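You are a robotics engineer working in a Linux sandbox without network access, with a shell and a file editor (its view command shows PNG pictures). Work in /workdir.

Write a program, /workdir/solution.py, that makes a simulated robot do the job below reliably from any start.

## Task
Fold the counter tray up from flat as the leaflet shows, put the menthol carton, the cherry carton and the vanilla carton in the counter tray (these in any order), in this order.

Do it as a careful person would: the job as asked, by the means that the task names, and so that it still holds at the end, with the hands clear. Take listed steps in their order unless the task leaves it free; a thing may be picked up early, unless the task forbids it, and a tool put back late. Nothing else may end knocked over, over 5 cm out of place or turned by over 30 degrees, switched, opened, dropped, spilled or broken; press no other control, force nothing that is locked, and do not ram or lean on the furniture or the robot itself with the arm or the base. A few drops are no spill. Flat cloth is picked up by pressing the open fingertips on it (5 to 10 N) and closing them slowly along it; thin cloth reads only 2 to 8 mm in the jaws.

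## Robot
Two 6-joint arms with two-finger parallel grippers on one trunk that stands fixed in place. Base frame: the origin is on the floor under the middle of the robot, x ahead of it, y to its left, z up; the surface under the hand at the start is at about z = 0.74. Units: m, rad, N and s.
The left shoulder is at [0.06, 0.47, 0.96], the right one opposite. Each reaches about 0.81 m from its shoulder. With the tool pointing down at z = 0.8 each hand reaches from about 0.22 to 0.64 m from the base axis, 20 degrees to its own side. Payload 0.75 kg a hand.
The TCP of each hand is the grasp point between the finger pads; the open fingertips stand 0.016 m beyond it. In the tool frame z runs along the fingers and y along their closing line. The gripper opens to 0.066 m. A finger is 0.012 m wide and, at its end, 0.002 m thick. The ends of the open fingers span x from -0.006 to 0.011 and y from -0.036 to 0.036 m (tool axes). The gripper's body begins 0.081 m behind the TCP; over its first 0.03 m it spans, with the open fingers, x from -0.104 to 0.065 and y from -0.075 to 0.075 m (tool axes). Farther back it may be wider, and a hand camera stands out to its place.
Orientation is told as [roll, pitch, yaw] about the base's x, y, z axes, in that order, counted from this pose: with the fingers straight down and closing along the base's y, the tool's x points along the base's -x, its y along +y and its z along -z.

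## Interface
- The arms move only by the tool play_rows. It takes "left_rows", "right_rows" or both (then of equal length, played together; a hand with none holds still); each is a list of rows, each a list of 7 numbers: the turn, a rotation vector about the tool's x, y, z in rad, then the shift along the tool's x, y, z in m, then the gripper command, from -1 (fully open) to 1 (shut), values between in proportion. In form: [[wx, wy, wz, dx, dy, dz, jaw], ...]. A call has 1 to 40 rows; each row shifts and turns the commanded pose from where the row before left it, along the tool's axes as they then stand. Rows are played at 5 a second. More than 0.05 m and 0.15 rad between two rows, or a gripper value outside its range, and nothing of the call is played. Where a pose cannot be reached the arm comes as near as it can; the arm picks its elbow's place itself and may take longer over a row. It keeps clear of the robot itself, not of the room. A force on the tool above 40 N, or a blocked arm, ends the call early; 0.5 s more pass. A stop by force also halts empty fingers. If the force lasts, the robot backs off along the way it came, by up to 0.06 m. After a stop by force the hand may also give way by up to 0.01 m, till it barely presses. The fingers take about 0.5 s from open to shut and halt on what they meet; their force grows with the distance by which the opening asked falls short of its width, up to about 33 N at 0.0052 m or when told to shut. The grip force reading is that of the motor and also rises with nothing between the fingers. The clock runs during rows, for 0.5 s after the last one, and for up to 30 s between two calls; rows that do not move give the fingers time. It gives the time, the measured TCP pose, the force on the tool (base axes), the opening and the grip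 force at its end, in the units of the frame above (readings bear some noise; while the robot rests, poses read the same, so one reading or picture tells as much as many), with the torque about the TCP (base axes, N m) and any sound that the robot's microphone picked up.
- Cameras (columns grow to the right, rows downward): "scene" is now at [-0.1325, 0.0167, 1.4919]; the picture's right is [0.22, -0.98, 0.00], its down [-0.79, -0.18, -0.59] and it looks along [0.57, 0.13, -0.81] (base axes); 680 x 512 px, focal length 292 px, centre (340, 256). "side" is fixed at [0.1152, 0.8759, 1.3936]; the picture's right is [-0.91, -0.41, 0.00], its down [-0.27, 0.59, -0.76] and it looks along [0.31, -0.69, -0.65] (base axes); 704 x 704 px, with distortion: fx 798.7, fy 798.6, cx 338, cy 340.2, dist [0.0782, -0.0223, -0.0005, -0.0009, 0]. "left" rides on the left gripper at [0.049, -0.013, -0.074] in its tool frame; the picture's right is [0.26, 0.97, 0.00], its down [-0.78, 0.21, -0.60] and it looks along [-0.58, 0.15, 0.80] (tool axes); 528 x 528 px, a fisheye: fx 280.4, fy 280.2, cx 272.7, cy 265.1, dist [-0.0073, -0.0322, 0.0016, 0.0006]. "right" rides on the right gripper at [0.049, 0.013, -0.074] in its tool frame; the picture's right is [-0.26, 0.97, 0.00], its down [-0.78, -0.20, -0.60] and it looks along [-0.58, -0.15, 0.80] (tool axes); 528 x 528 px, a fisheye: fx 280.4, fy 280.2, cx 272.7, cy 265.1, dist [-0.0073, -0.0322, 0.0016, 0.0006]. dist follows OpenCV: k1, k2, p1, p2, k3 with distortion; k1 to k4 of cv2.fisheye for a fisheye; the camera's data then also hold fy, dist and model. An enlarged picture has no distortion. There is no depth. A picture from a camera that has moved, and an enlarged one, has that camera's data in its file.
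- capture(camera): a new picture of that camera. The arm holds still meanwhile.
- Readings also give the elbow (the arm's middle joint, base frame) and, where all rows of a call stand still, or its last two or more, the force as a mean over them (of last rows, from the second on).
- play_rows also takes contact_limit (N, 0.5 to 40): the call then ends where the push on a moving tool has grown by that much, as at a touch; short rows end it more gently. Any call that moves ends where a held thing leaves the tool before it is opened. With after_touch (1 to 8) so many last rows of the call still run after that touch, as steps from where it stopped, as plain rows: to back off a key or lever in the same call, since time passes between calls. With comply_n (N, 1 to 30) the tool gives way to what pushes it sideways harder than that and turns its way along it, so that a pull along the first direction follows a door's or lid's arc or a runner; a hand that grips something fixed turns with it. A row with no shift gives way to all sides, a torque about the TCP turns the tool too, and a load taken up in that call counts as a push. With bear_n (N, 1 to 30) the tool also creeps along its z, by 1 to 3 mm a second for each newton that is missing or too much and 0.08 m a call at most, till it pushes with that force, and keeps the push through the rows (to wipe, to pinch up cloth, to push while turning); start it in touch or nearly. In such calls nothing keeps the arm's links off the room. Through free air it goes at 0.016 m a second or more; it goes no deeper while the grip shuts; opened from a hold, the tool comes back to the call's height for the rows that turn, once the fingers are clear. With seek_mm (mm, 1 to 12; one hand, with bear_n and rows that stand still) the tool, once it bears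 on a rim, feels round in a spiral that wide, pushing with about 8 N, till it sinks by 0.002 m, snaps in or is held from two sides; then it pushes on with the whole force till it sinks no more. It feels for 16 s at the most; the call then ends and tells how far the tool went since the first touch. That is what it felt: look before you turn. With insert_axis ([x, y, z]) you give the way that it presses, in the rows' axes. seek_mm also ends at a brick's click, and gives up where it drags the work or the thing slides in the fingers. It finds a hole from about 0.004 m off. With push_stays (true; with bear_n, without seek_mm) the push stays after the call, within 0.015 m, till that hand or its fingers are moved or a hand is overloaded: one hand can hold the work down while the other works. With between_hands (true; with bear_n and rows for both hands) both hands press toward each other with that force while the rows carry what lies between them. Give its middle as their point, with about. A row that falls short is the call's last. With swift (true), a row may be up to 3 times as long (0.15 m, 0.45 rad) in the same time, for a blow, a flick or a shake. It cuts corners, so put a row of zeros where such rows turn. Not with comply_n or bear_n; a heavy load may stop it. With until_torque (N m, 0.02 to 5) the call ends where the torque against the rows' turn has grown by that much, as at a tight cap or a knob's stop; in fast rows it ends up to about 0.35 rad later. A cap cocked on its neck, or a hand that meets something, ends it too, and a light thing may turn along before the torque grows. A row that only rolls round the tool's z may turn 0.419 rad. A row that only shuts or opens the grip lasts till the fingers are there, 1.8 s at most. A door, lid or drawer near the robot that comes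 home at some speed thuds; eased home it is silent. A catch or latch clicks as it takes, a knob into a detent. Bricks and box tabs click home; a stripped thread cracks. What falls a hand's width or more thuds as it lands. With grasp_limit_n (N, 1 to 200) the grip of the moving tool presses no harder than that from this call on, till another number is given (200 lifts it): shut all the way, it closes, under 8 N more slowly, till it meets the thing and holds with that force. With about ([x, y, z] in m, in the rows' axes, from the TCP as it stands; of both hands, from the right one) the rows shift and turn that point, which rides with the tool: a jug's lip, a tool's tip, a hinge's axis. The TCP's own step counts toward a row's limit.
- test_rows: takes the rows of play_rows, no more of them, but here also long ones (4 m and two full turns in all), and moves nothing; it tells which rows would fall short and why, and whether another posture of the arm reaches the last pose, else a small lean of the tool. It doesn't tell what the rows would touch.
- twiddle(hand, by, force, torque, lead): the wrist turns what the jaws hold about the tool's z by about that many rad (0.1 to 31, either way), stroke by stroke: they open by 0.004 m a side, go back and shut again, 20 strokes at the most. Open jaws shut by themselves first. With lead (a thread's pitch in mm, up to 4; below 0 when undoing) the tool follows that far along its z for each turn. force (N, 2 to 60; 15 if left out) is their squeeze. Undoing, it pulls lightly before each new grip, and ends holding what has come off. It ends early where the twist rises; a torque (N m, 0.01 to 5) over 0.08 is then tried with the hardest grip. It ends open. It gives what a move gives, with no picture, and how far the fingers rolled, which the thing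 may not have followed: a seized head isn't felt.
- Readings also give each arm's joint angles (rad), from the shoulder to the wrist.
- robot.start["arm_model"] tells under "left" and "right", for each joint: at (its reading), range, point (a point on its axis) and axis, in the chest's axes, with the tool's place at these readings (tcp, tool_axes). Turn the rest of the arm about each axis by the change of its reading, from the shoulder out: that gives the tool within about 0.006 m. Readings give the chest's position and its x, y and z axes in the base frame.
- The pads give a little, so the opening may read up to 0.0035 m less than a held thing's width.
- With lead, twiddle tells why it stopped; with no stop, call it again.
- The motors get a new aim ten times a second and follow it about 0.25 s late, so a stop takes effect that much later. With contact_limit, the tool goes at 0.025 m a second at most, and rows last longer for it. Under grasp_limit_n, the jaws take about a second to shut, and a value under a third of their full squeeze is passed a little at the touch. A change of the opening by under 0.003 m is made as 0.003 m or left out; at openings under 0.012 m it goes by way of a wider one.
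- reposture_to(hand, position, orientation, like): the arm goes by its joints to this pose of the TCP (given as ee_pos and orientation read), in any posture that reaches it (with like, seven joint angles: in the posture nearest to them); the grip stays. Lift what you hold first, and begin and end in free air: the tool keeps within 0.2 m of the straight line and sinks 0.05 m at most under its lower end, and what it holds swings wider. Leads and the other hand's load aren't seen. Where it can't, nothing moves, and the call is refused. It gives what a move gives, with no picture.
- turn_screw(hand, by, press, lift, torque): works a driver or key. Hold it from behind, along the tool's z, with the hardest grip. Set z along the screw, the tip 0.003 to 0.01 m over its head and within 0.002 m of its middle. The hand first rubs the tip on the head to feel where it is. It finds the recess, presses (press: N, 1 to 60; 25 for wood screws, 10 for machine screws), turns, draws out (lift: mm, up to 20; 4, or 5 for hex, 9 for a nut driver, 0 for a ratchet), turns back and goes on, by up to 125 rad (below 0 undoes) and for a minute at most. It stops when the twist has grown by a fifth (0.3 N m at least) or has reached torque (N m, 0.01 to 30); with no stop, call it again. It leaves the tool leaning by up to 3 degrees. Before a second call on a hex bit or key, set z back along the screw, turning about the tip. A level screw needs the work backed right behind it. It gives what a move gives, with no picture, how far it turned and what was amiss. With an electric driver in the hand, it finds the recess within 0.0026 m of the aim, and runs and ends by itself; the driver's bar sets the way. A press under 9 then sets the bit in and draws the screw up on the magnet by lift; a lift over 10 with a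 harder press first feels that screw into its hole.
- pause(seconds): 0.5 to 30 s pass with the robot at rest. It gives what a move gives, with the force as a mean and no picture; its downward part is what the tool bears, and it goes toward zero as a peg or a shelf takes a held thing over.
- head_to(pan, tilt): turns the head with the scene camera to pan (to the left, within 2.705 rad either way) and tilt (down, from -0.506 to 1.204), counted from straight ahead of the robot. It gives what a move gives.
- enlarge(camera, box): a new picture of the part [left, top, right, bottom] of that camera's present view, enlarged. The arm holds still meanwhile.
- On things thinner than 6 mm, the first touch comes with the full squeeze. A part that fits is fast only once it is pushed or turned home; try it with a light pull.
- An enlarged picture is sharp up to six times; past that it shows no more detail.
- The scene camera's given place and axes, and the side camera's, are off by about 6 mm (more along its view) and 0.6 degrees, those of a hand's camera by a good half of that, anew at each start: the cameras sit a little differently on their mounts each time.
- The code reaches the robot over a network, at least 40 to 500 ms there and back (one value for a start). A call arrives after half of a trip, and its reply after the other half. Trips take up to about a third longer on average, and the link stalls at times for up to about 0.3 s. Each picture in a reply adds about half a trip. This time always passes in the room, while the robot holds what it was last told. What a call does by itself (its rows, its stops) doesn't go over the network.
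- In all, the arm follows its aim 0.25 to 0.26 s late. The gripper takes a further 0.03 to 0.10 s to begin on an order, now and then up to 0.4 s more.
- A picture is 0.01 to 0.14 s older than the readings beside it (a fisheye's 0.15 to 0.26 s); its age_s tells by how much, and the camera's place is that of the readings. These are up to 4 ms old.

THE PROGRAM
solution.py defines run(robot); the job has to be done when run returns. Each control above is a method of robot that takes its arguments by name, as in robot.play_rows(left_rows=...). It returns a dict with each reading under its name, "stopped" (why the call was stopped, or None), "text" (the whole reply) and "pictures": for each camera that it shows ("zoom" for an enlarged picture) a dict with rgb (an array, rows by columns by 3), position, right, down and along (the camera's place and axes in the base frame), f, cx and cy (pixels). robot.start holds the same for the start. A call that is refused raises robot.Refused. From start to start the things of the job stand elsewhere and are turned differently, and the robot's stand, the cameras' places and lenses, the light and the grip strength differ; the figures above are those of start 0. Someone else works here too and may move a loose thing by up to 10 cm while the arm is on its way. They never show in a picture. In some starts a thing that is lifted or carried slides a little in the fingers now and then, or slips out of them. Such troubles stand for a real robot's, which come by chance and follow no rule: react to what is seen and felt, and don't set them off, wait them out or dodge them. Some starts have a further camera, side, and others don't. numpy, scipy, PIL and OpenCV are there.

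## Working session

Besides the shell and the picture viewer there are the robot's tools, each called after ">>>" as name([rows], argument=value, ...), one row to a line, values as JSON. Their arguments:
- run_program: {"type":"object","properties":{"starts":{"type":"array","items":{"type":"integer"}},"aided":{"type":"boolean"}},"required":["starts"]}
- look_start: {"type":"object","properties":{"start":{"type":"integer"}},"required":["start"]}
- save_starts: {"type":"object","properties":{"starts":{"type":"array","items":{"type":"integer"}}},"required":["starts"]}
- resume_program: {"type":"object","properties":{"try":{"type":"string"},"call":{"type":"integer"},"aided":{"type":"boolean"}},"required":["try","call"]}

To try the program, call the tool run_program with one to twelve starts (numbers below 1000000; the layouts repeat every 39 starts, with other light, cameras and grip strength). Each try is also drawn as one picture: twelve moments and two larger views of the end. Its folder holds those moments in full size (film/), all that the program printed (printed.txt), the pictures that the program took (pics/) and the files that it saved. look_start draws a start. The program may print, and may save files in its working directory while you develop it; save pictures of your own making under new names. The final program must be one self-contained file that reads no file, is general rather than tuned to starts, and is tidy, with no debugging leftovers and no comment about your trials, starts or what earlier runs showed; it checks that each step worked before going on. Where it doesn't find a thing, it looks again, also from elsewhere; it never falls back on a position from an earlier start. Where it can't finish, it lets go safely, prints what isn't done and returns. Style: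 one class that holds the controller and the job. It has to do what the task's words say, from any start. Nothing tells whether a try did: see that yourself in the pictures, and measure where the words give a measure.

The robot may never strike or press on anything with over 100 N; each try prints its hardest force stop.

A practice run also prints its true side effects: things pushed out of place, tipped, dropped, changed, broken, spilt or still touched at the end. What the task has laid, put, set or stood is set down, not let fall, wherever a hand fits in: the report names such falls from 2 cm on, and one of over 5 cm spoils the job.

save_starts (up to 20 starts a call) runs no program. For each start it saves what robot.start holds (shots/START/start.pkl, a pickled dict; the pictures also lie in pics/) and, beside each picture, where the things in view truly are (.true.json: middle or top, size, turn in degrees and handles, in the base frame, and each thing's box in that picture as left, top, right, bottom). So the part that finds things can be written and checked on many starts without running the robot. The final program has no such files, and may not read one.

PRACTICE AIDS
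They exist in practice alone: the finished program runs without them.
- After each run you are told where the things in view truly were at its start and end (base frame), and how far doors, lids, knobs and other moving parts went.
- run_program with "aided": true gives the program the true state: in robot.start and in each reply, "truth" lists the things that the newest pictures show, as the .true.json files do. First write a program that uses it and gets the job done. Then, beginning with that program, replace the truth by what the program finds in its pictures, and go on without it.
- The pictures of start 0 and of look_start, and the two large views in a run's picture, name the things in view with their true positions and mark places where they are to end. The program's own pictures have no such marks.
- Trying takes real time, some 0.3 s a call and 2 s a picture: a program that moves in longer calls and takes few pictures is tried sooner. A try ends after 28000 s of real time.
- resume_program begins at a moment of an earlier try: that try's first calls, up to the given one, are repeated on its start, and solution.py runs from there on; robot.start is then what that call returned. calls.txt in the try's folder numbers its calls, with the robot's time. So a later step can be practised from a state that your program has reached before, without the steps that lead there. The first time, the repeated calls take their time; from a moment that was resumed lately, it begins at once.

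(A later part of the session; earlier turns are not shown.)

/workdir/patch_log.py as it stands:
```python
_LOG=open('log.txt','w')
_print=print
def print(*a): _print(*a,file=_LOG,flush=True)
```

```bash
cd /workdir; ls
```

```text
an1.py
an2.py
an3.py
an4.py
an5.py
an6.py
an7.py
cal.pkl
ctl.py
e1.py
e10.py
e11.py
e12.py
e13.py
e14.py
e15.py
e16.py
e17.py
e18.py
e19.py
e2.py
e20.py
e21.py
e22.py
e23.py
e24.py
e25.py
e26.py
e27.py
e28.py
e29.py
e3.py
e30.py
e31.py
e32.py
e33.py
e34.py
e35.py
e36.py
e37.py
e38.py
e39.py
e4.py
e40.py
e41.py
e42.py
e43.py
e44.py
e45.py
e46.py
e47.py
e48.py
e49.py
e5.py
e6.py
e7.py
e8.py
e9.py
geo.py
kin.py
lastrun.sh
lay.py
lib0.py
mk.py
mont.py
off.py
ops.py
ortho.py
patch_log.py
pics
poses.pkl
runs
shots
solution.py
start0
summ.py
t1.py
v
vis0.py
```

```bash
cd /workdir; wc -l patch_log.py lib0.py kin.py vis0.py ctl.py ops.py; cat lib0.py kin.py ctl.py
```

```text
    3 patch_log.py
   64 lib0.py
   20 kin.py
   60 vis0.py
  202 ctl.py
  382 ops.py
  731 total
import numpy as np, time, json, pickle
from scipy.spatial.transform import Rotation as Rot
np.set_printoptions(precision=4, suppress=True, linewidth=200)
R0=np.diag([-1.,1,-1])
def rpy2R(o): return Rot.from_euler('xyz',o).as_matrix()@R0
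def R2rpy(R): return Rot.from_matrix(R@R0).as_euler('xyz')
def rv(v): return Rot.from_rotvec(v).as_matrix()
def logR(R): return Rot.from_matrix(R).as_rotvec()
def unit(v): v=np.asarray(v,float); return v/np.linalg.norm(v)
def frame(z,y):
    z=unit(z); y=np.asarray(y,float); y=unit(y-z*(y@z)); return np.column_stack([np.cross(y,z),y,z])
class Bot:
    def __init__(s,robot):
        s.r=robot; s.last=robot.start; s.truth=robot.start.get('truth')
        s.cmd={h:s.pose(h) for h in ('left','right')}
        s.jaw={h:1-2*s.last[h+'_finger_gap']/0.066 for h in s.cmd}
        s.jaw={h:float(np.clip(v,-1,1)) for h,v in s.jaw.items()}
    def pose(s,h): return np.array(s.last[h+'_ee_pos']),rpy2R(s.last[h+'_orientation'])
    def upd(s,r):
        if 'left_ee_pos' in r: s.last=r
        s.truth=r.get('truth')
        for l in r['text'].split('\n'):
            if not l.startswith(('t:','left_','right_','chest','head pan','left joints allow','right joints allow','taken','stops so far')) and 'times; it has' not in l: print('   >>',l)
        return r
    def show(s,tag,hs=('left','right')):
        o=f'{tag} t={s.last["t"]}'
        for h in hs:
            p,R=s.pose(h); c,C=s.cmd[h]
            o+=f' | {h[0]} p={p} e={np.round((p-c)*1000,1)} a={np.round(np.degrees(logR(R@C.T)),1)} F={s.last[h+"_force"]} g={s.last[h+"_finger_gap"]}'
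        print(o)
    def play(s,paths,**kw):
        n=max(len(v) for v in paths.values())
        rows={}
        for h,v in paths.items():
            v=list(v)+[v[-1]]*(n-len(v)); p,R=s.cmd[h]; rr=[]
            for q,Q,j in v:
                rr.append([*map(float,logR(R.T@Q)),*map(float,R.T@(q-p)),float(j)]); p,R=q,Q
            rows[h]=rr; s.cmd[h]=(p,R); s.jaw[h]=v[-1][2]
        for i in range(0,n,40):
            r=s.upd(s.r.play_rows(**{h+'_rows':rr[i:i+40] for h,rr in rows.items()},**kw))
            if r['stopped']: break
        return r
    def line(s,h,p=None,R=None,jaw=None,step=0.03,astep=0.12,n=None,frm=None):
        p0,Q0=(frm or s.cmd[h])[:2]; p=p0 if p is None else np.asarray(p,float); R=Q0 if R is None else R
        jaw=s.jaw[h] if jaw is None else jaw
        w=logR(Q0.T@R)
        n=n or max(1,int(np.ceil(max(np.linalg.norm(p-p0)/step,np.linalg.norm(w)/astep))))
        return [(p0+(p-p0)*k/n,Q0@rv(w*k/n),jaw) for k in range(1,n+1)]
    def go(s,h,p=None,R=None,jaw=None,step=0.03,astep=0.12,n=None,**kw):
        return s.play({h:s.line(h,p,R,jaw,step,astep,n)},**kw)
    def cap(s,c): return s.upd(s.r.capture(camera=c))['pictures'][c]
    def zoom(s,c,box): return s.upd(s.r.enlarge(camera=c,box=[int(b) for b in box]))['pictures']['zoom']
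    def thing(s,n):
        for t in s.truth or []:
            if t['name']==n: return t
    def angles(s):
        t=s.thing('counter tray')
        return ((str(t['centre'])+f" yaw {t['yaw']} tilt {t['tilt']} ") if t else '')+' '.join(''.join(w[0] for w in t['name'].split()[2:])+f"={t['now']:.0f}" for t in sorted(s.truth,key=lambda t:t['name']) if 'now' in t)
    def zoom_at(s,c,p,half):
        pic=s.r.start['pictures'].get(c) if not hasattr(s,'pics') or c not in s.pics else s.pics[c]
        d=np.asarray(p)-pic['position']; z=d@pic['along']
        x=pic['cx']+pic['f']*(d@pic['right'])/z; y=pic['cy']+pic['f']*(d@pic['down'])/z; w=pic['f']*half/z
        H,W=pic['rgb'].shape[:2]
        return s.zoom(c,[max(0,x-w),max(0,y-w*H/W),min(W,x+w),min(H,y+w*H/W)])
def Rx(a): c,s=np.cos(a),np.sin(a); return np.array([[1,0,0],[0,c,-s],[0,s,c]])
def Ry(a): c,s=np.cos(a),np.sin(a); return np.array([[c,0,s],[0,1,0],[-s,0,c]])
def Rz(a): c,s=np.cos(a),np.sin(a); return np.array([[c,-s,0],[s,c,0],[0,0,1]])
SG={'left':-1,'right':1}
L1=np.hypot(0.3,0.06); A1=np.arctan2(0.06,0.3); L2=0.3; L3=0.2
PERM=np.array([[0,0,1],[0,1,0],[-1,0,0.]])
QLO=np.array([-3.054,-1.815,0.035,-3.054,-1.83,-3.054]); QHI=np.array([3.054,1.2217,3.107,3.054,2.199,3.054])
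def shoulder(h): return np.array([0.06,-0.47*SG[h],0.96])
def fk(h,q):
    s=SG[h]; A=Rz(s*q[0]); e=shoulder(h)+A@Ry(q[1]+A1)@[0,0,L1]; F=A@Ry(q[1]+q[2]-np.pi/2); w=e+F[:,0]*L2
    R=F@Rx(s*q[3])@Ry(q[4])@Rx(s*q[5])@PERM
    return w+L3*R[:,2],R,e,w
def ik(h,p,R):
    s=SG[h]; w=p-L3*R[:,2]-shoulder(h); az=np.arctan2(w[1],w[0]); r=np.hypot(w[0],w[1]); d=np.hypot(r,w[2])
    if d>L1+L2-1e-4: return None
    el=np.arctan2(w[2],r); q2=np.pi/2-el-np.arccos((L1**2+d*d-L2**2)/(2*L1*d))-A1
    pit=-el+np.arccos((L2**2+d*d-L1**2)/(2*L2*d))
    G=(Rz(az)@Ry(pit)).T@R@PERM.T
    return np.array([s*az,q2,pit-q2+np.pi/2,s*np.arctan2(G[1,0],-G[2,0]),np.arccos(np.clip(G[0,0],-1,1)),s*np.arctan2(G[0,1],G[0,2])])
def q6(q7): return np.delete(np.array(q7),2)
from scipy.optimize import least_squares
Z=np.array([0,0,1.]); TABLE=0.74
def grav(h,q):
    def E(q):
        p,R,e,w=fk(h,q); return 9.81*(0.8*e[2]*0.6+0.9*(e[2]+w[2])/2+0.9*(w+0.085*R[:,2]-0.012*R[:,0])[2])
    e0=E(q); return np.array([(E(q+d*1e-6)-e0)/1e-6 for d in np.eye(6)])
def jac(h,q):
    p,R,_,_=fk(h,q); J=[]
    for d in np.eye(6):
        p2,R2,_,_=fk(h,q+d*1e-6); W=R2@R.T; J.append(np.r_[p2-p,W[2,1],W[0,2],W[1,0]]/1e-6)
    return np.array(J).T
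def finger_edges(gap):
    P=[];T=[];N=[]; y=gap/2
    for sg in(-1,1):
        for p0,d,ts,n in (((.008,y+.0021,.01575),(.204,.422,-1),np.linspace(.003,.028,12),(0,1,0)),((.008,y,.01575),(-.0098,0,0),np.linspace(.2,.8,5),(0,-1,0)),((-.0018,y,.01575),(-.352,.096,-1),np.linspace(.004,.05,12),(0,-1,0))):
            for k in ts: P.append((np.array(p0)+k*np.array(d))*[1,sg,1]); T.append(unit(d)*[1,sg,1]); N.append(np.array(n)*[1,sg,1])
    return np.array(P),np.array(T),np.array(N)
def fit_mount(pic,gap,c,Rc):
    P,T,N=finger_edges(gap); L=cv2.GaussianBlur(pic['rgb'].astype('f4').max(2),(0,0),0.7); x=np.zeros(6)
    px=lambda P,x:proj(pic,(P-c-x[:3])@(rv(x[3:])@Rc))
    Pi=np.zeros((6,6)); Pi[:3,:3]=Rc@np.diag(1/np.array([.003,.003,.006])**2)@Rc.T; Pi[3:,3:]=np.eye(3)/.004**2
    for rg in (25,20,12,8,4,3):
        uv=px(P,x); t=px(P+T*1e-4,x)-uv; t/=np.linalg.norm(t,axis=1)[:,None]; n=np.c_[t[:,1],-t[:,0]]; n*=np.sign(((px(P+N*1e-4,x)-uv)*n).sum(1))[:,None]
        s=np.arange(-rg-3,rg+3.1,0.5); a=np.nan_to_num(samp(L,uv[:,None]+s[None,:,None]*n[:,None]))
        g=(a[:,8:-4]-a[:,4:-8])*(a[:,:-12]<75); ss=s[6:-6]; k=np.clip(g.argmax(1),2,len(ss)-3); i=np.arange(len(k))
        ww=np.stack([g[i,k+d] for d in range(-2,3)],1); ww=np.maximum(ww-0.6*ww.max(1,keepdims=True),0)+1e-9
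        tg=uv+(ss[k]+0.5*(ww*np.arange(-2,3)).sum(1)/ww.sum(1))[:,None]*n; ok=g[i,k]>15; sc=max(0.5,rg/8)
        for it in range(3):
            res=lambda x:((px(P,x)-tg)*n).sum(1)/sc
            r=res(x); J=np.column_stack([(res(x+d*1e-6)-r)/1e-6 for d in np.eye(6)]); w=ok/(1+r*r)
            H=J.T@(J*w[:,None])+Pi; x=x-np.linalg.solve(H,J.T@(w*r)+Pi@x)
    return x,H,int((ok&(np.abs(r)<2)).sum())
class Stop(Exception): pass
class Arm:
    def __init__(s,h,start):
        s.h=h; s.off=np.zeros(6); s.mx=np.zeros(6); s.jaw=-1.
        p,R=np.array(start[h+'_ee_pos']),rpy2R(start[h+'_orientation']); c,Rc=cam_of(start['pictures'][h])
        s.mount=(R.T@(c-p),R.T@Rc); s.read(start); s.qc=s.q.copy(); s.qd=s.q.copy()
        s.bias=np.array([[0,0,0,3,2,-2],[0]*6],float).T*1e-3
        s.cov=np.array([np.diag([a,b])**2 for a,b in zip((2,3,3,3,3,4),(1,2,1.5,1,1,1))])*1e-6
    def read(s,r):
        h=s.h; s.rp,s.rR=np.array(r[h+'_ee_pos']),rpy2R(r[h+'_orientation']); s.q=ik(h,s.rp,s.rR); s.gap=r[h+'_finger_gap']; s.F=np.array(r[h+'_force']); s.grip=r[h+'_finger_force']
    def pose(s,q=None): return fk(s.h,(s.q if q is None else q)+s.off)[:2]
    def want(s): return s.pose(s.qd)
    def cam(s,q=None,off=None,mx=None):
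        mx=s.mx if mx is None else mx
        p,R=fk(s.h,(s.q if q is None else q)+(s.off if off is None else off))[:2]
        return p+R@(s.mount[0]+mx[:3]),R@rv(mx[3:])@s.mount[1]
    def band(s,q,tau=0):
        G=grav(s.h,q)+tau
        return (np.array([7,2.8,2.2,9,8,30])*G)*1e-3+s.bias[:,0],(np.array([3,10,3,3,4,3])+np.array([1,1.3,1.1,1,1,0])*np.abs(G))*1e-3+s.bias[:,1]
    def plan(s,path,free):
        q=(s.q if free else s.qd).copy(); qc=s.qc.copy(); rows=[]; s.run=np.zeros(6); s.travel=0
        for p,R,jaw,*ex in path:
            qd=ik(s.h,p,R)
            if qd is None: raise Stop('out of reach %s %s'%(s.h,p))
            qd=qd-s.off; tau=jac(s.h,qd).T@np.r_[ex[0],np.cross(ex[1]-p,ex[0])] if ex else np.zeros(6)
            c,f=s.band(qd,tau); d=qd-q; d=np.where(np.abs(d)>4e-4,d,(tau-getattr(s,'tau',0))*1e-3*(np.abs(tau-getattr(s,'tau',0))>0.4)); s.tau=tau; mv=np.abs(d)>4e-4; s.travel+=np.abs(d).max()
            s.run=np.where(mv,np.where(d*s.run>0,s.run+d,d),s.run)
            q=np.where(mv,qd,q); qn=np.where(mv,qd+c+np.sign(d)*f,np.clip(qc,q+c-f,q+c+f))
            if (qn>QHI).any() or (qn<QLO).any(): print('LIMIT',s.h,qn); qn=np.clip(qn,QLO,QHI)
            rows.append((qn,jaw)); qc=qn
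        s.qd=qd
        return rows
    def learn(s):
        c,f=s.band(s.q); e=s.qc-s.q; s.res=e-c-np.sign(s.run)*f
        for j in range(6):
            s.cov[j,0,0]+=min(s.travel,1)*0.003**2
            if abs(s.run[j])>0.012 and abs(s.res[j])<0.02:
                a=np.array([1,np.sign(s.run[j])]); k=s.cov[j]@a/(a@s.cov[j]@a+0.002**2); s.bias[j]+=k*s.res[j]; s.cov[j]-=np.outer(k,a@s.cov[j])
def lin(a,b,jaw,step=0.03,astep=0.11,n=None):
    w=logR(a[1].T@b[1]); n=n or max(1,int(np.ceil(max(np.linalg.norm(b[0]-a[0])/step,np.linalg.norm(w)/astep))))
    return [(a[0]+(b[0]-a[0])*k/n,a[1]@rv(w*k/n),jaw) for k in range(1,n+1)]
def jaw_of(gap): return float(np.clip(1-2*gap/0.066,-1,1))
def tcp(tip,R,y=0.): return np.asarray(tip)-R@[0.003,y,0.01575]
class Ctl:
    def __init__(s,robot,state=None):
        s.r=robot; s.truth=robot.start.get('truth'); s.last=robot.start
        s.n=0
        if state:
            s.__dict__.update(state); s.arm={}
            for h,d in state['arm'].items(): s.arm[h]=Arm.__new__(Arm); s.arm[h].__dict__.update(d)
            return
        s.pics={c:{**p,'rgb':np.zeros(p['rgb'].shape[:2]+(0,))} for c,p in robot.start['pictures'].items()}
        s.arm={h:Arm(h,robot.start) for h in SG}; s.views=[]; s.mfit={}
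        for h,a in s.arm.items():
            x,H,n=fit_mount(robot.start['pictures'][h],a.gap,*a.mount); a.mx=x; s.mfit[h]=(x,np.linalg.cholesky(H).T); print('mount',h,np.round(x*1e3,1),n)
        for h,a in s.arm.items():
            p=np.array([0.34,-0.25*SG[h],1.02]); a.qc=ik(h,p,R0)
            s.upd(robot.reposture_to(hand=h,position=p.tolist(),orientation=[0,0,0],like=np.insert(a.qc,2,0).tolist())); a.qd=a.q.copy()
    def mark(s,tag): s.save(f'state_{tag}.pkl'); print('MARK',tag,s.n)
    def save(s,name='state.pkl'):
        d={k:v for k,v in s.__dict__.items() if k not in('r','truth','last','arm')}; d['arm']={h:a.__dict__ for h,a in s.arm.items()}; pickle.dump(d,open(name,'wb'))
    def upd(s,r):
        s.n+=1
        if 'left_ee_pos' in r:
            s.last=r
            for a in s.arm.values(): a.read(r)
        s.truth=r.get('truth')
        for l in r['text'].split('\n'):
            if not l.startswith(('t:','left_','right_','chest','head pan','left joints allow','right joints allow','taken','stops so far')) and 'times; it has' not in l: print('   >>',l)
        return r
    def play(s,paths,free=True,**kw):
        n=max(len(v) for v in paths.values()); P={h:s.arm[h].plan(list(v)+[v[-1]]*(n-len(v)),free) for h,v in paths.items()}
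        idx=[]; rows={h:[] for h in P}; prev={h:s.arm[h].qc for h in P}
        for k in range(n):
            A={h:fk(h,prev[h])[:2] for h in P}; B={h:fk(h,P[h][k][0])[:2] for h in P}; m=max(len(lin(A[h],B[h],0,0.049,0.148)) for h in P)
            idx+=[k]*m
            for h in P:
                p,R=A[h]
                for p2,R2,j in lin(A[h],B[h],P[h][k][1],n=m): rows[h].append([*map(float,logR(R.T@R2)),*map(float,R.T@(p2-p)),float(j)]); p,R=p2,R2
                prev[h]=P[h][k][0]; s.arm[h].jaw=P[h][k][1]
        for h in P: s.arm[h].qc=prev[h]
        for i in range(0,len(rows[h]),40):
            r=s.upd(s.r.play_rows(**{h+'_rows':rr[i:i+40] for h,rr in rows.items()},**kw))
            if r['stopped'] or 'out of reach' in r['text']:
                for h in P: a=s.arm[h]; a.qc=a.q.copy(); a.qd=a.q.copy(); a.tau=0
                if 'left the tool' in str(r['stopped']):
                    for h in P: a=s.arm[h]; a.qc=a.q+a.band(a.q)[0]; sync(s,h)
                    k=idx[min(i+int(r['text'].split('stopped in row ')[1].split()[0]),len(idx)-1)]
                    return s.play({h:v[min(k,len(v)-1):] for h,v in paths.items()},free,**kw)
                s.show('STOPPED'); print(s.angles())
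                if 'contact_limit' not in kw: raise Stop('stopped')
                return r
        if free:
            for h in P: s.arm[h].learn()
        return r
    def to(s,h,p=None,R=None,jaw=None,step=0.03,astep=0.11,n=None):
        a=s.arm[h]; w=a.want(); return lin(w,(w[0] if p is None else np.asarray(p,float),w[1] if R is None else R),a.jaw if jaw is None else jaw,step,astep,n)
    def jto(s,h,p,R,jaw=None):
        a=s.arm[h]; q0=a.qd+a.off; q1=ik(h,p,R); n=int(np.ceil(np.abs(q1-q0).max()/0.09))+1; w=a.want()[0]
        return [(w+(p-w)*k/n,fk(h,q0+(q1-q0)*k/n)[1],a.jaw if jaw is None else jaw) for k in range(1,n+1)]
    def go(s,h,p=None,R=None,jaw=None,step=0.03,astep=0.11,n=None,free=True,**kw): return s.play({h:s.to(h,p,R,jaw,step,astep,n)},free,**kw)
    def cap(s,c): return s.upd(s.r.capture(camera=c))['pictures'][c]
    def zoom(s,c,box): return s.upd(s.r.enlarge(camera=c,box=[int(b) for b in box]))['pictures']['zoom']
    thing=Bot.thing; angles=Bot.angles; zoom_at=Bot.zoom_at
    def show(s,tag,hs=SG):
        o=f'{tag} t={s.last["t"]}'
        for h in hs:
            a=s.arm[h]; p,R=a.pose(); c,C=a.want(); tip=s.loc(p+R@[0.003,0,0.01575])*1e3
            o+=f' | {h[0]} tip={np.round(tip,1)} e={np.round((p-c)*1000,1)} a={np.degrees(np.linalg.norm(logR(R@C.T))):.1f} F={a.F} g={a.gap*1e3:.1f} {a.grip}'
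        print(o)
    def W(s,u,v,z): return np.array([s.tray[0],s.tray[1],TABLE])+Rz(s.tray[2])@[u,v,z]
    def D(s,u,v,z): return Rz(s.tray[2])@[u,v,z]
    def loc(s,p): return Rz(s.tray[2]).T@(p-s.W(0,0,0))
    def view(s,h):
        pic=s.cap(h); a=s.arm[h]; c,Rc=a.cam(); T=Rz(s.tray[2])
        c2,R2,n,med,sd=fit_flat(pic,s.loc(c),T.T@Rc); print('view',h,n,round(med,2),np.round((c2-s.loc(c))*1e3,1))
        if n>90: s.views.append((h,a.q.copy(),c2,R2))
    def solve(s):
        def f(x):
            o=[]; T=Rz(x[26]); C=np.array([x[24],x[25],TABLE])
            for h,q,c,Rc in s.views:
                k=12*(h=='right'); p,R=s.arm[h].cam(q,x[k:k+6],x[k+6:k+12]); o+=[*(T.T@(p-C)-c)/0.001,*logR(T.T@R@Rc.T)/0.004]
            for k,h in zip((0,12),SG): o+=[*x[k:k+6]/np.array([.015,.015,.015,.04,.04,.04]),*s.mfit[h][1]@(x[k+6:k+12]-s.mfit[h][0])]
            return np.r_[o,(x[24:]-s.tray)/0.02]
        r=least_squares(f,np.r_[np.concatenate([np.r_[a.off,a.mx] for a in s.arm.values()]),s.tray]); x=r.x
        for k,a in zip((0,12),s.arm.values()): a.off=x[k:k+6]; a.mx=x[k+6:k+12]; print('off',np.round(np.degrees(a.off),2),np.round(a.mx*1e3,1))
        s.tray=x[24:]; print('tray',s.tray,'res',np.round(r.fun[:6*len(s.views)].reshape(-1,6).std(0),2))
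    def calibrate(s):
        t=s.thing('counter tray'); s.tray=np.array([*t['centre'][:2],np.radians(t['yaw'])%np.pi])
        for u,v,z,yaw,tilt in ((0.15,0,0.13,0,0.1),(0.14,0.03,0.09,0.8,0.3),(0.15,-0.03,0.1,1.6,0.1),(0.15,0.03,0.1,-0.5,0.3)):
            s.play({h:s.jto(h,s.W(-SG[h]*u,v,z),Rx(SG[h]*tilt)@Rz(SG[h]*yaw)@R0) for h in SG}); s.show('cal')
            for h in SG: s.view(h)
            s.solve()
    def touch(s,h,z,n=0,step=0.001):
        """lower until the hand stops following"""
        a=s.arm[h]; p=a.want()[0]; F0=a.F[2]
        for i in range(15):
            s.go(h,p-Z*step*(i+1),free=False); s.show('  touch',[h])
            if a.F[2]-F0>z: return
    def press(s,h,tip,R,F,y=0.,jaw=None):
        a=s.arm[h]; s.go(h,tcp(tip+Z*0.008,R,y),R,jaw,step=0.012)
        s.go(h,tcp(tip-Z*0.003,R,y),R,step=0.004,free=False); s.show('  touch',[h])
        a.qd=a.q.copy(); p,R=a.pose(); pt=p+R@[0.003,y,0.01575]
        s.play({h:[(p,R,a.jaw,-Z*F*k,pt) for k in (0.5,1)]},free=False); s.show('  press',[h])
        return pt
    def tray_now(s):
        t=s.thing('counter tray'); return np.array([*t['centre'][:2],np.radians(t['yaw'])%np.pi])

def run(robot):
    try: job(Ctl(robot,STATE))
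    except Stop as e: print('STOP',e)

def look(b,tag,hs=SG,at=(0,0.02,0.03),half=0.2,pic=False):
    b.show(tag,hs)
    if pic=='side': b.zoom_at('side',b.W(*at),half)
    elif pic: b.cap(pic)
    print('     ',' '.join(w for w in b.angles().split() if not w.endswith(('=0','=-0'))))
def lean(b,du,dv,y):
    return frame(-b.D(np.tan(np.radians(du)),np.tan(np.radians(dv)),1),b.D(*y))
def tipzoom(b,h,y,half=40):
    a=b.arm[h]; pic=b.pics[h]; c,Rc=a.mount; uv=proj(pic,((np.array([[0.003,y,0.01575]])-c-a.mx[:3])@(rv(a.mx[3:])@Rc)))[0]
    return b.zoom(h,[uv[0]-half,uv[1]-half,uv[0]+half,uv[1]+half])
def peek(b,h,P,half=45):
    c,Rc=b.arm[h].cam(); uv=proj(b.pics[h],((np.array([P])-c)@Rc))[0]
    return b.zoom(h,[uv[0]-half,uv[1]-half,uv[0]+half,uv[1]+half])
def resync(b):
    b.play({h:b.to(h,b.arm[h].want()[0]+Z*0.05) for h in SG})
    for h,a in b.arm.items():
        a.qc=a.q.copy(); p,R=fk(h,a.qc)[:2]
        b.upd(b.r.reposture_to(hand=h,position=p.tolist(),orientation=R2rpy(R).tolist(),like=np.insert(a.qc,2,0).tolist())); a.qd=a.q.copy(); a.tau=0
```

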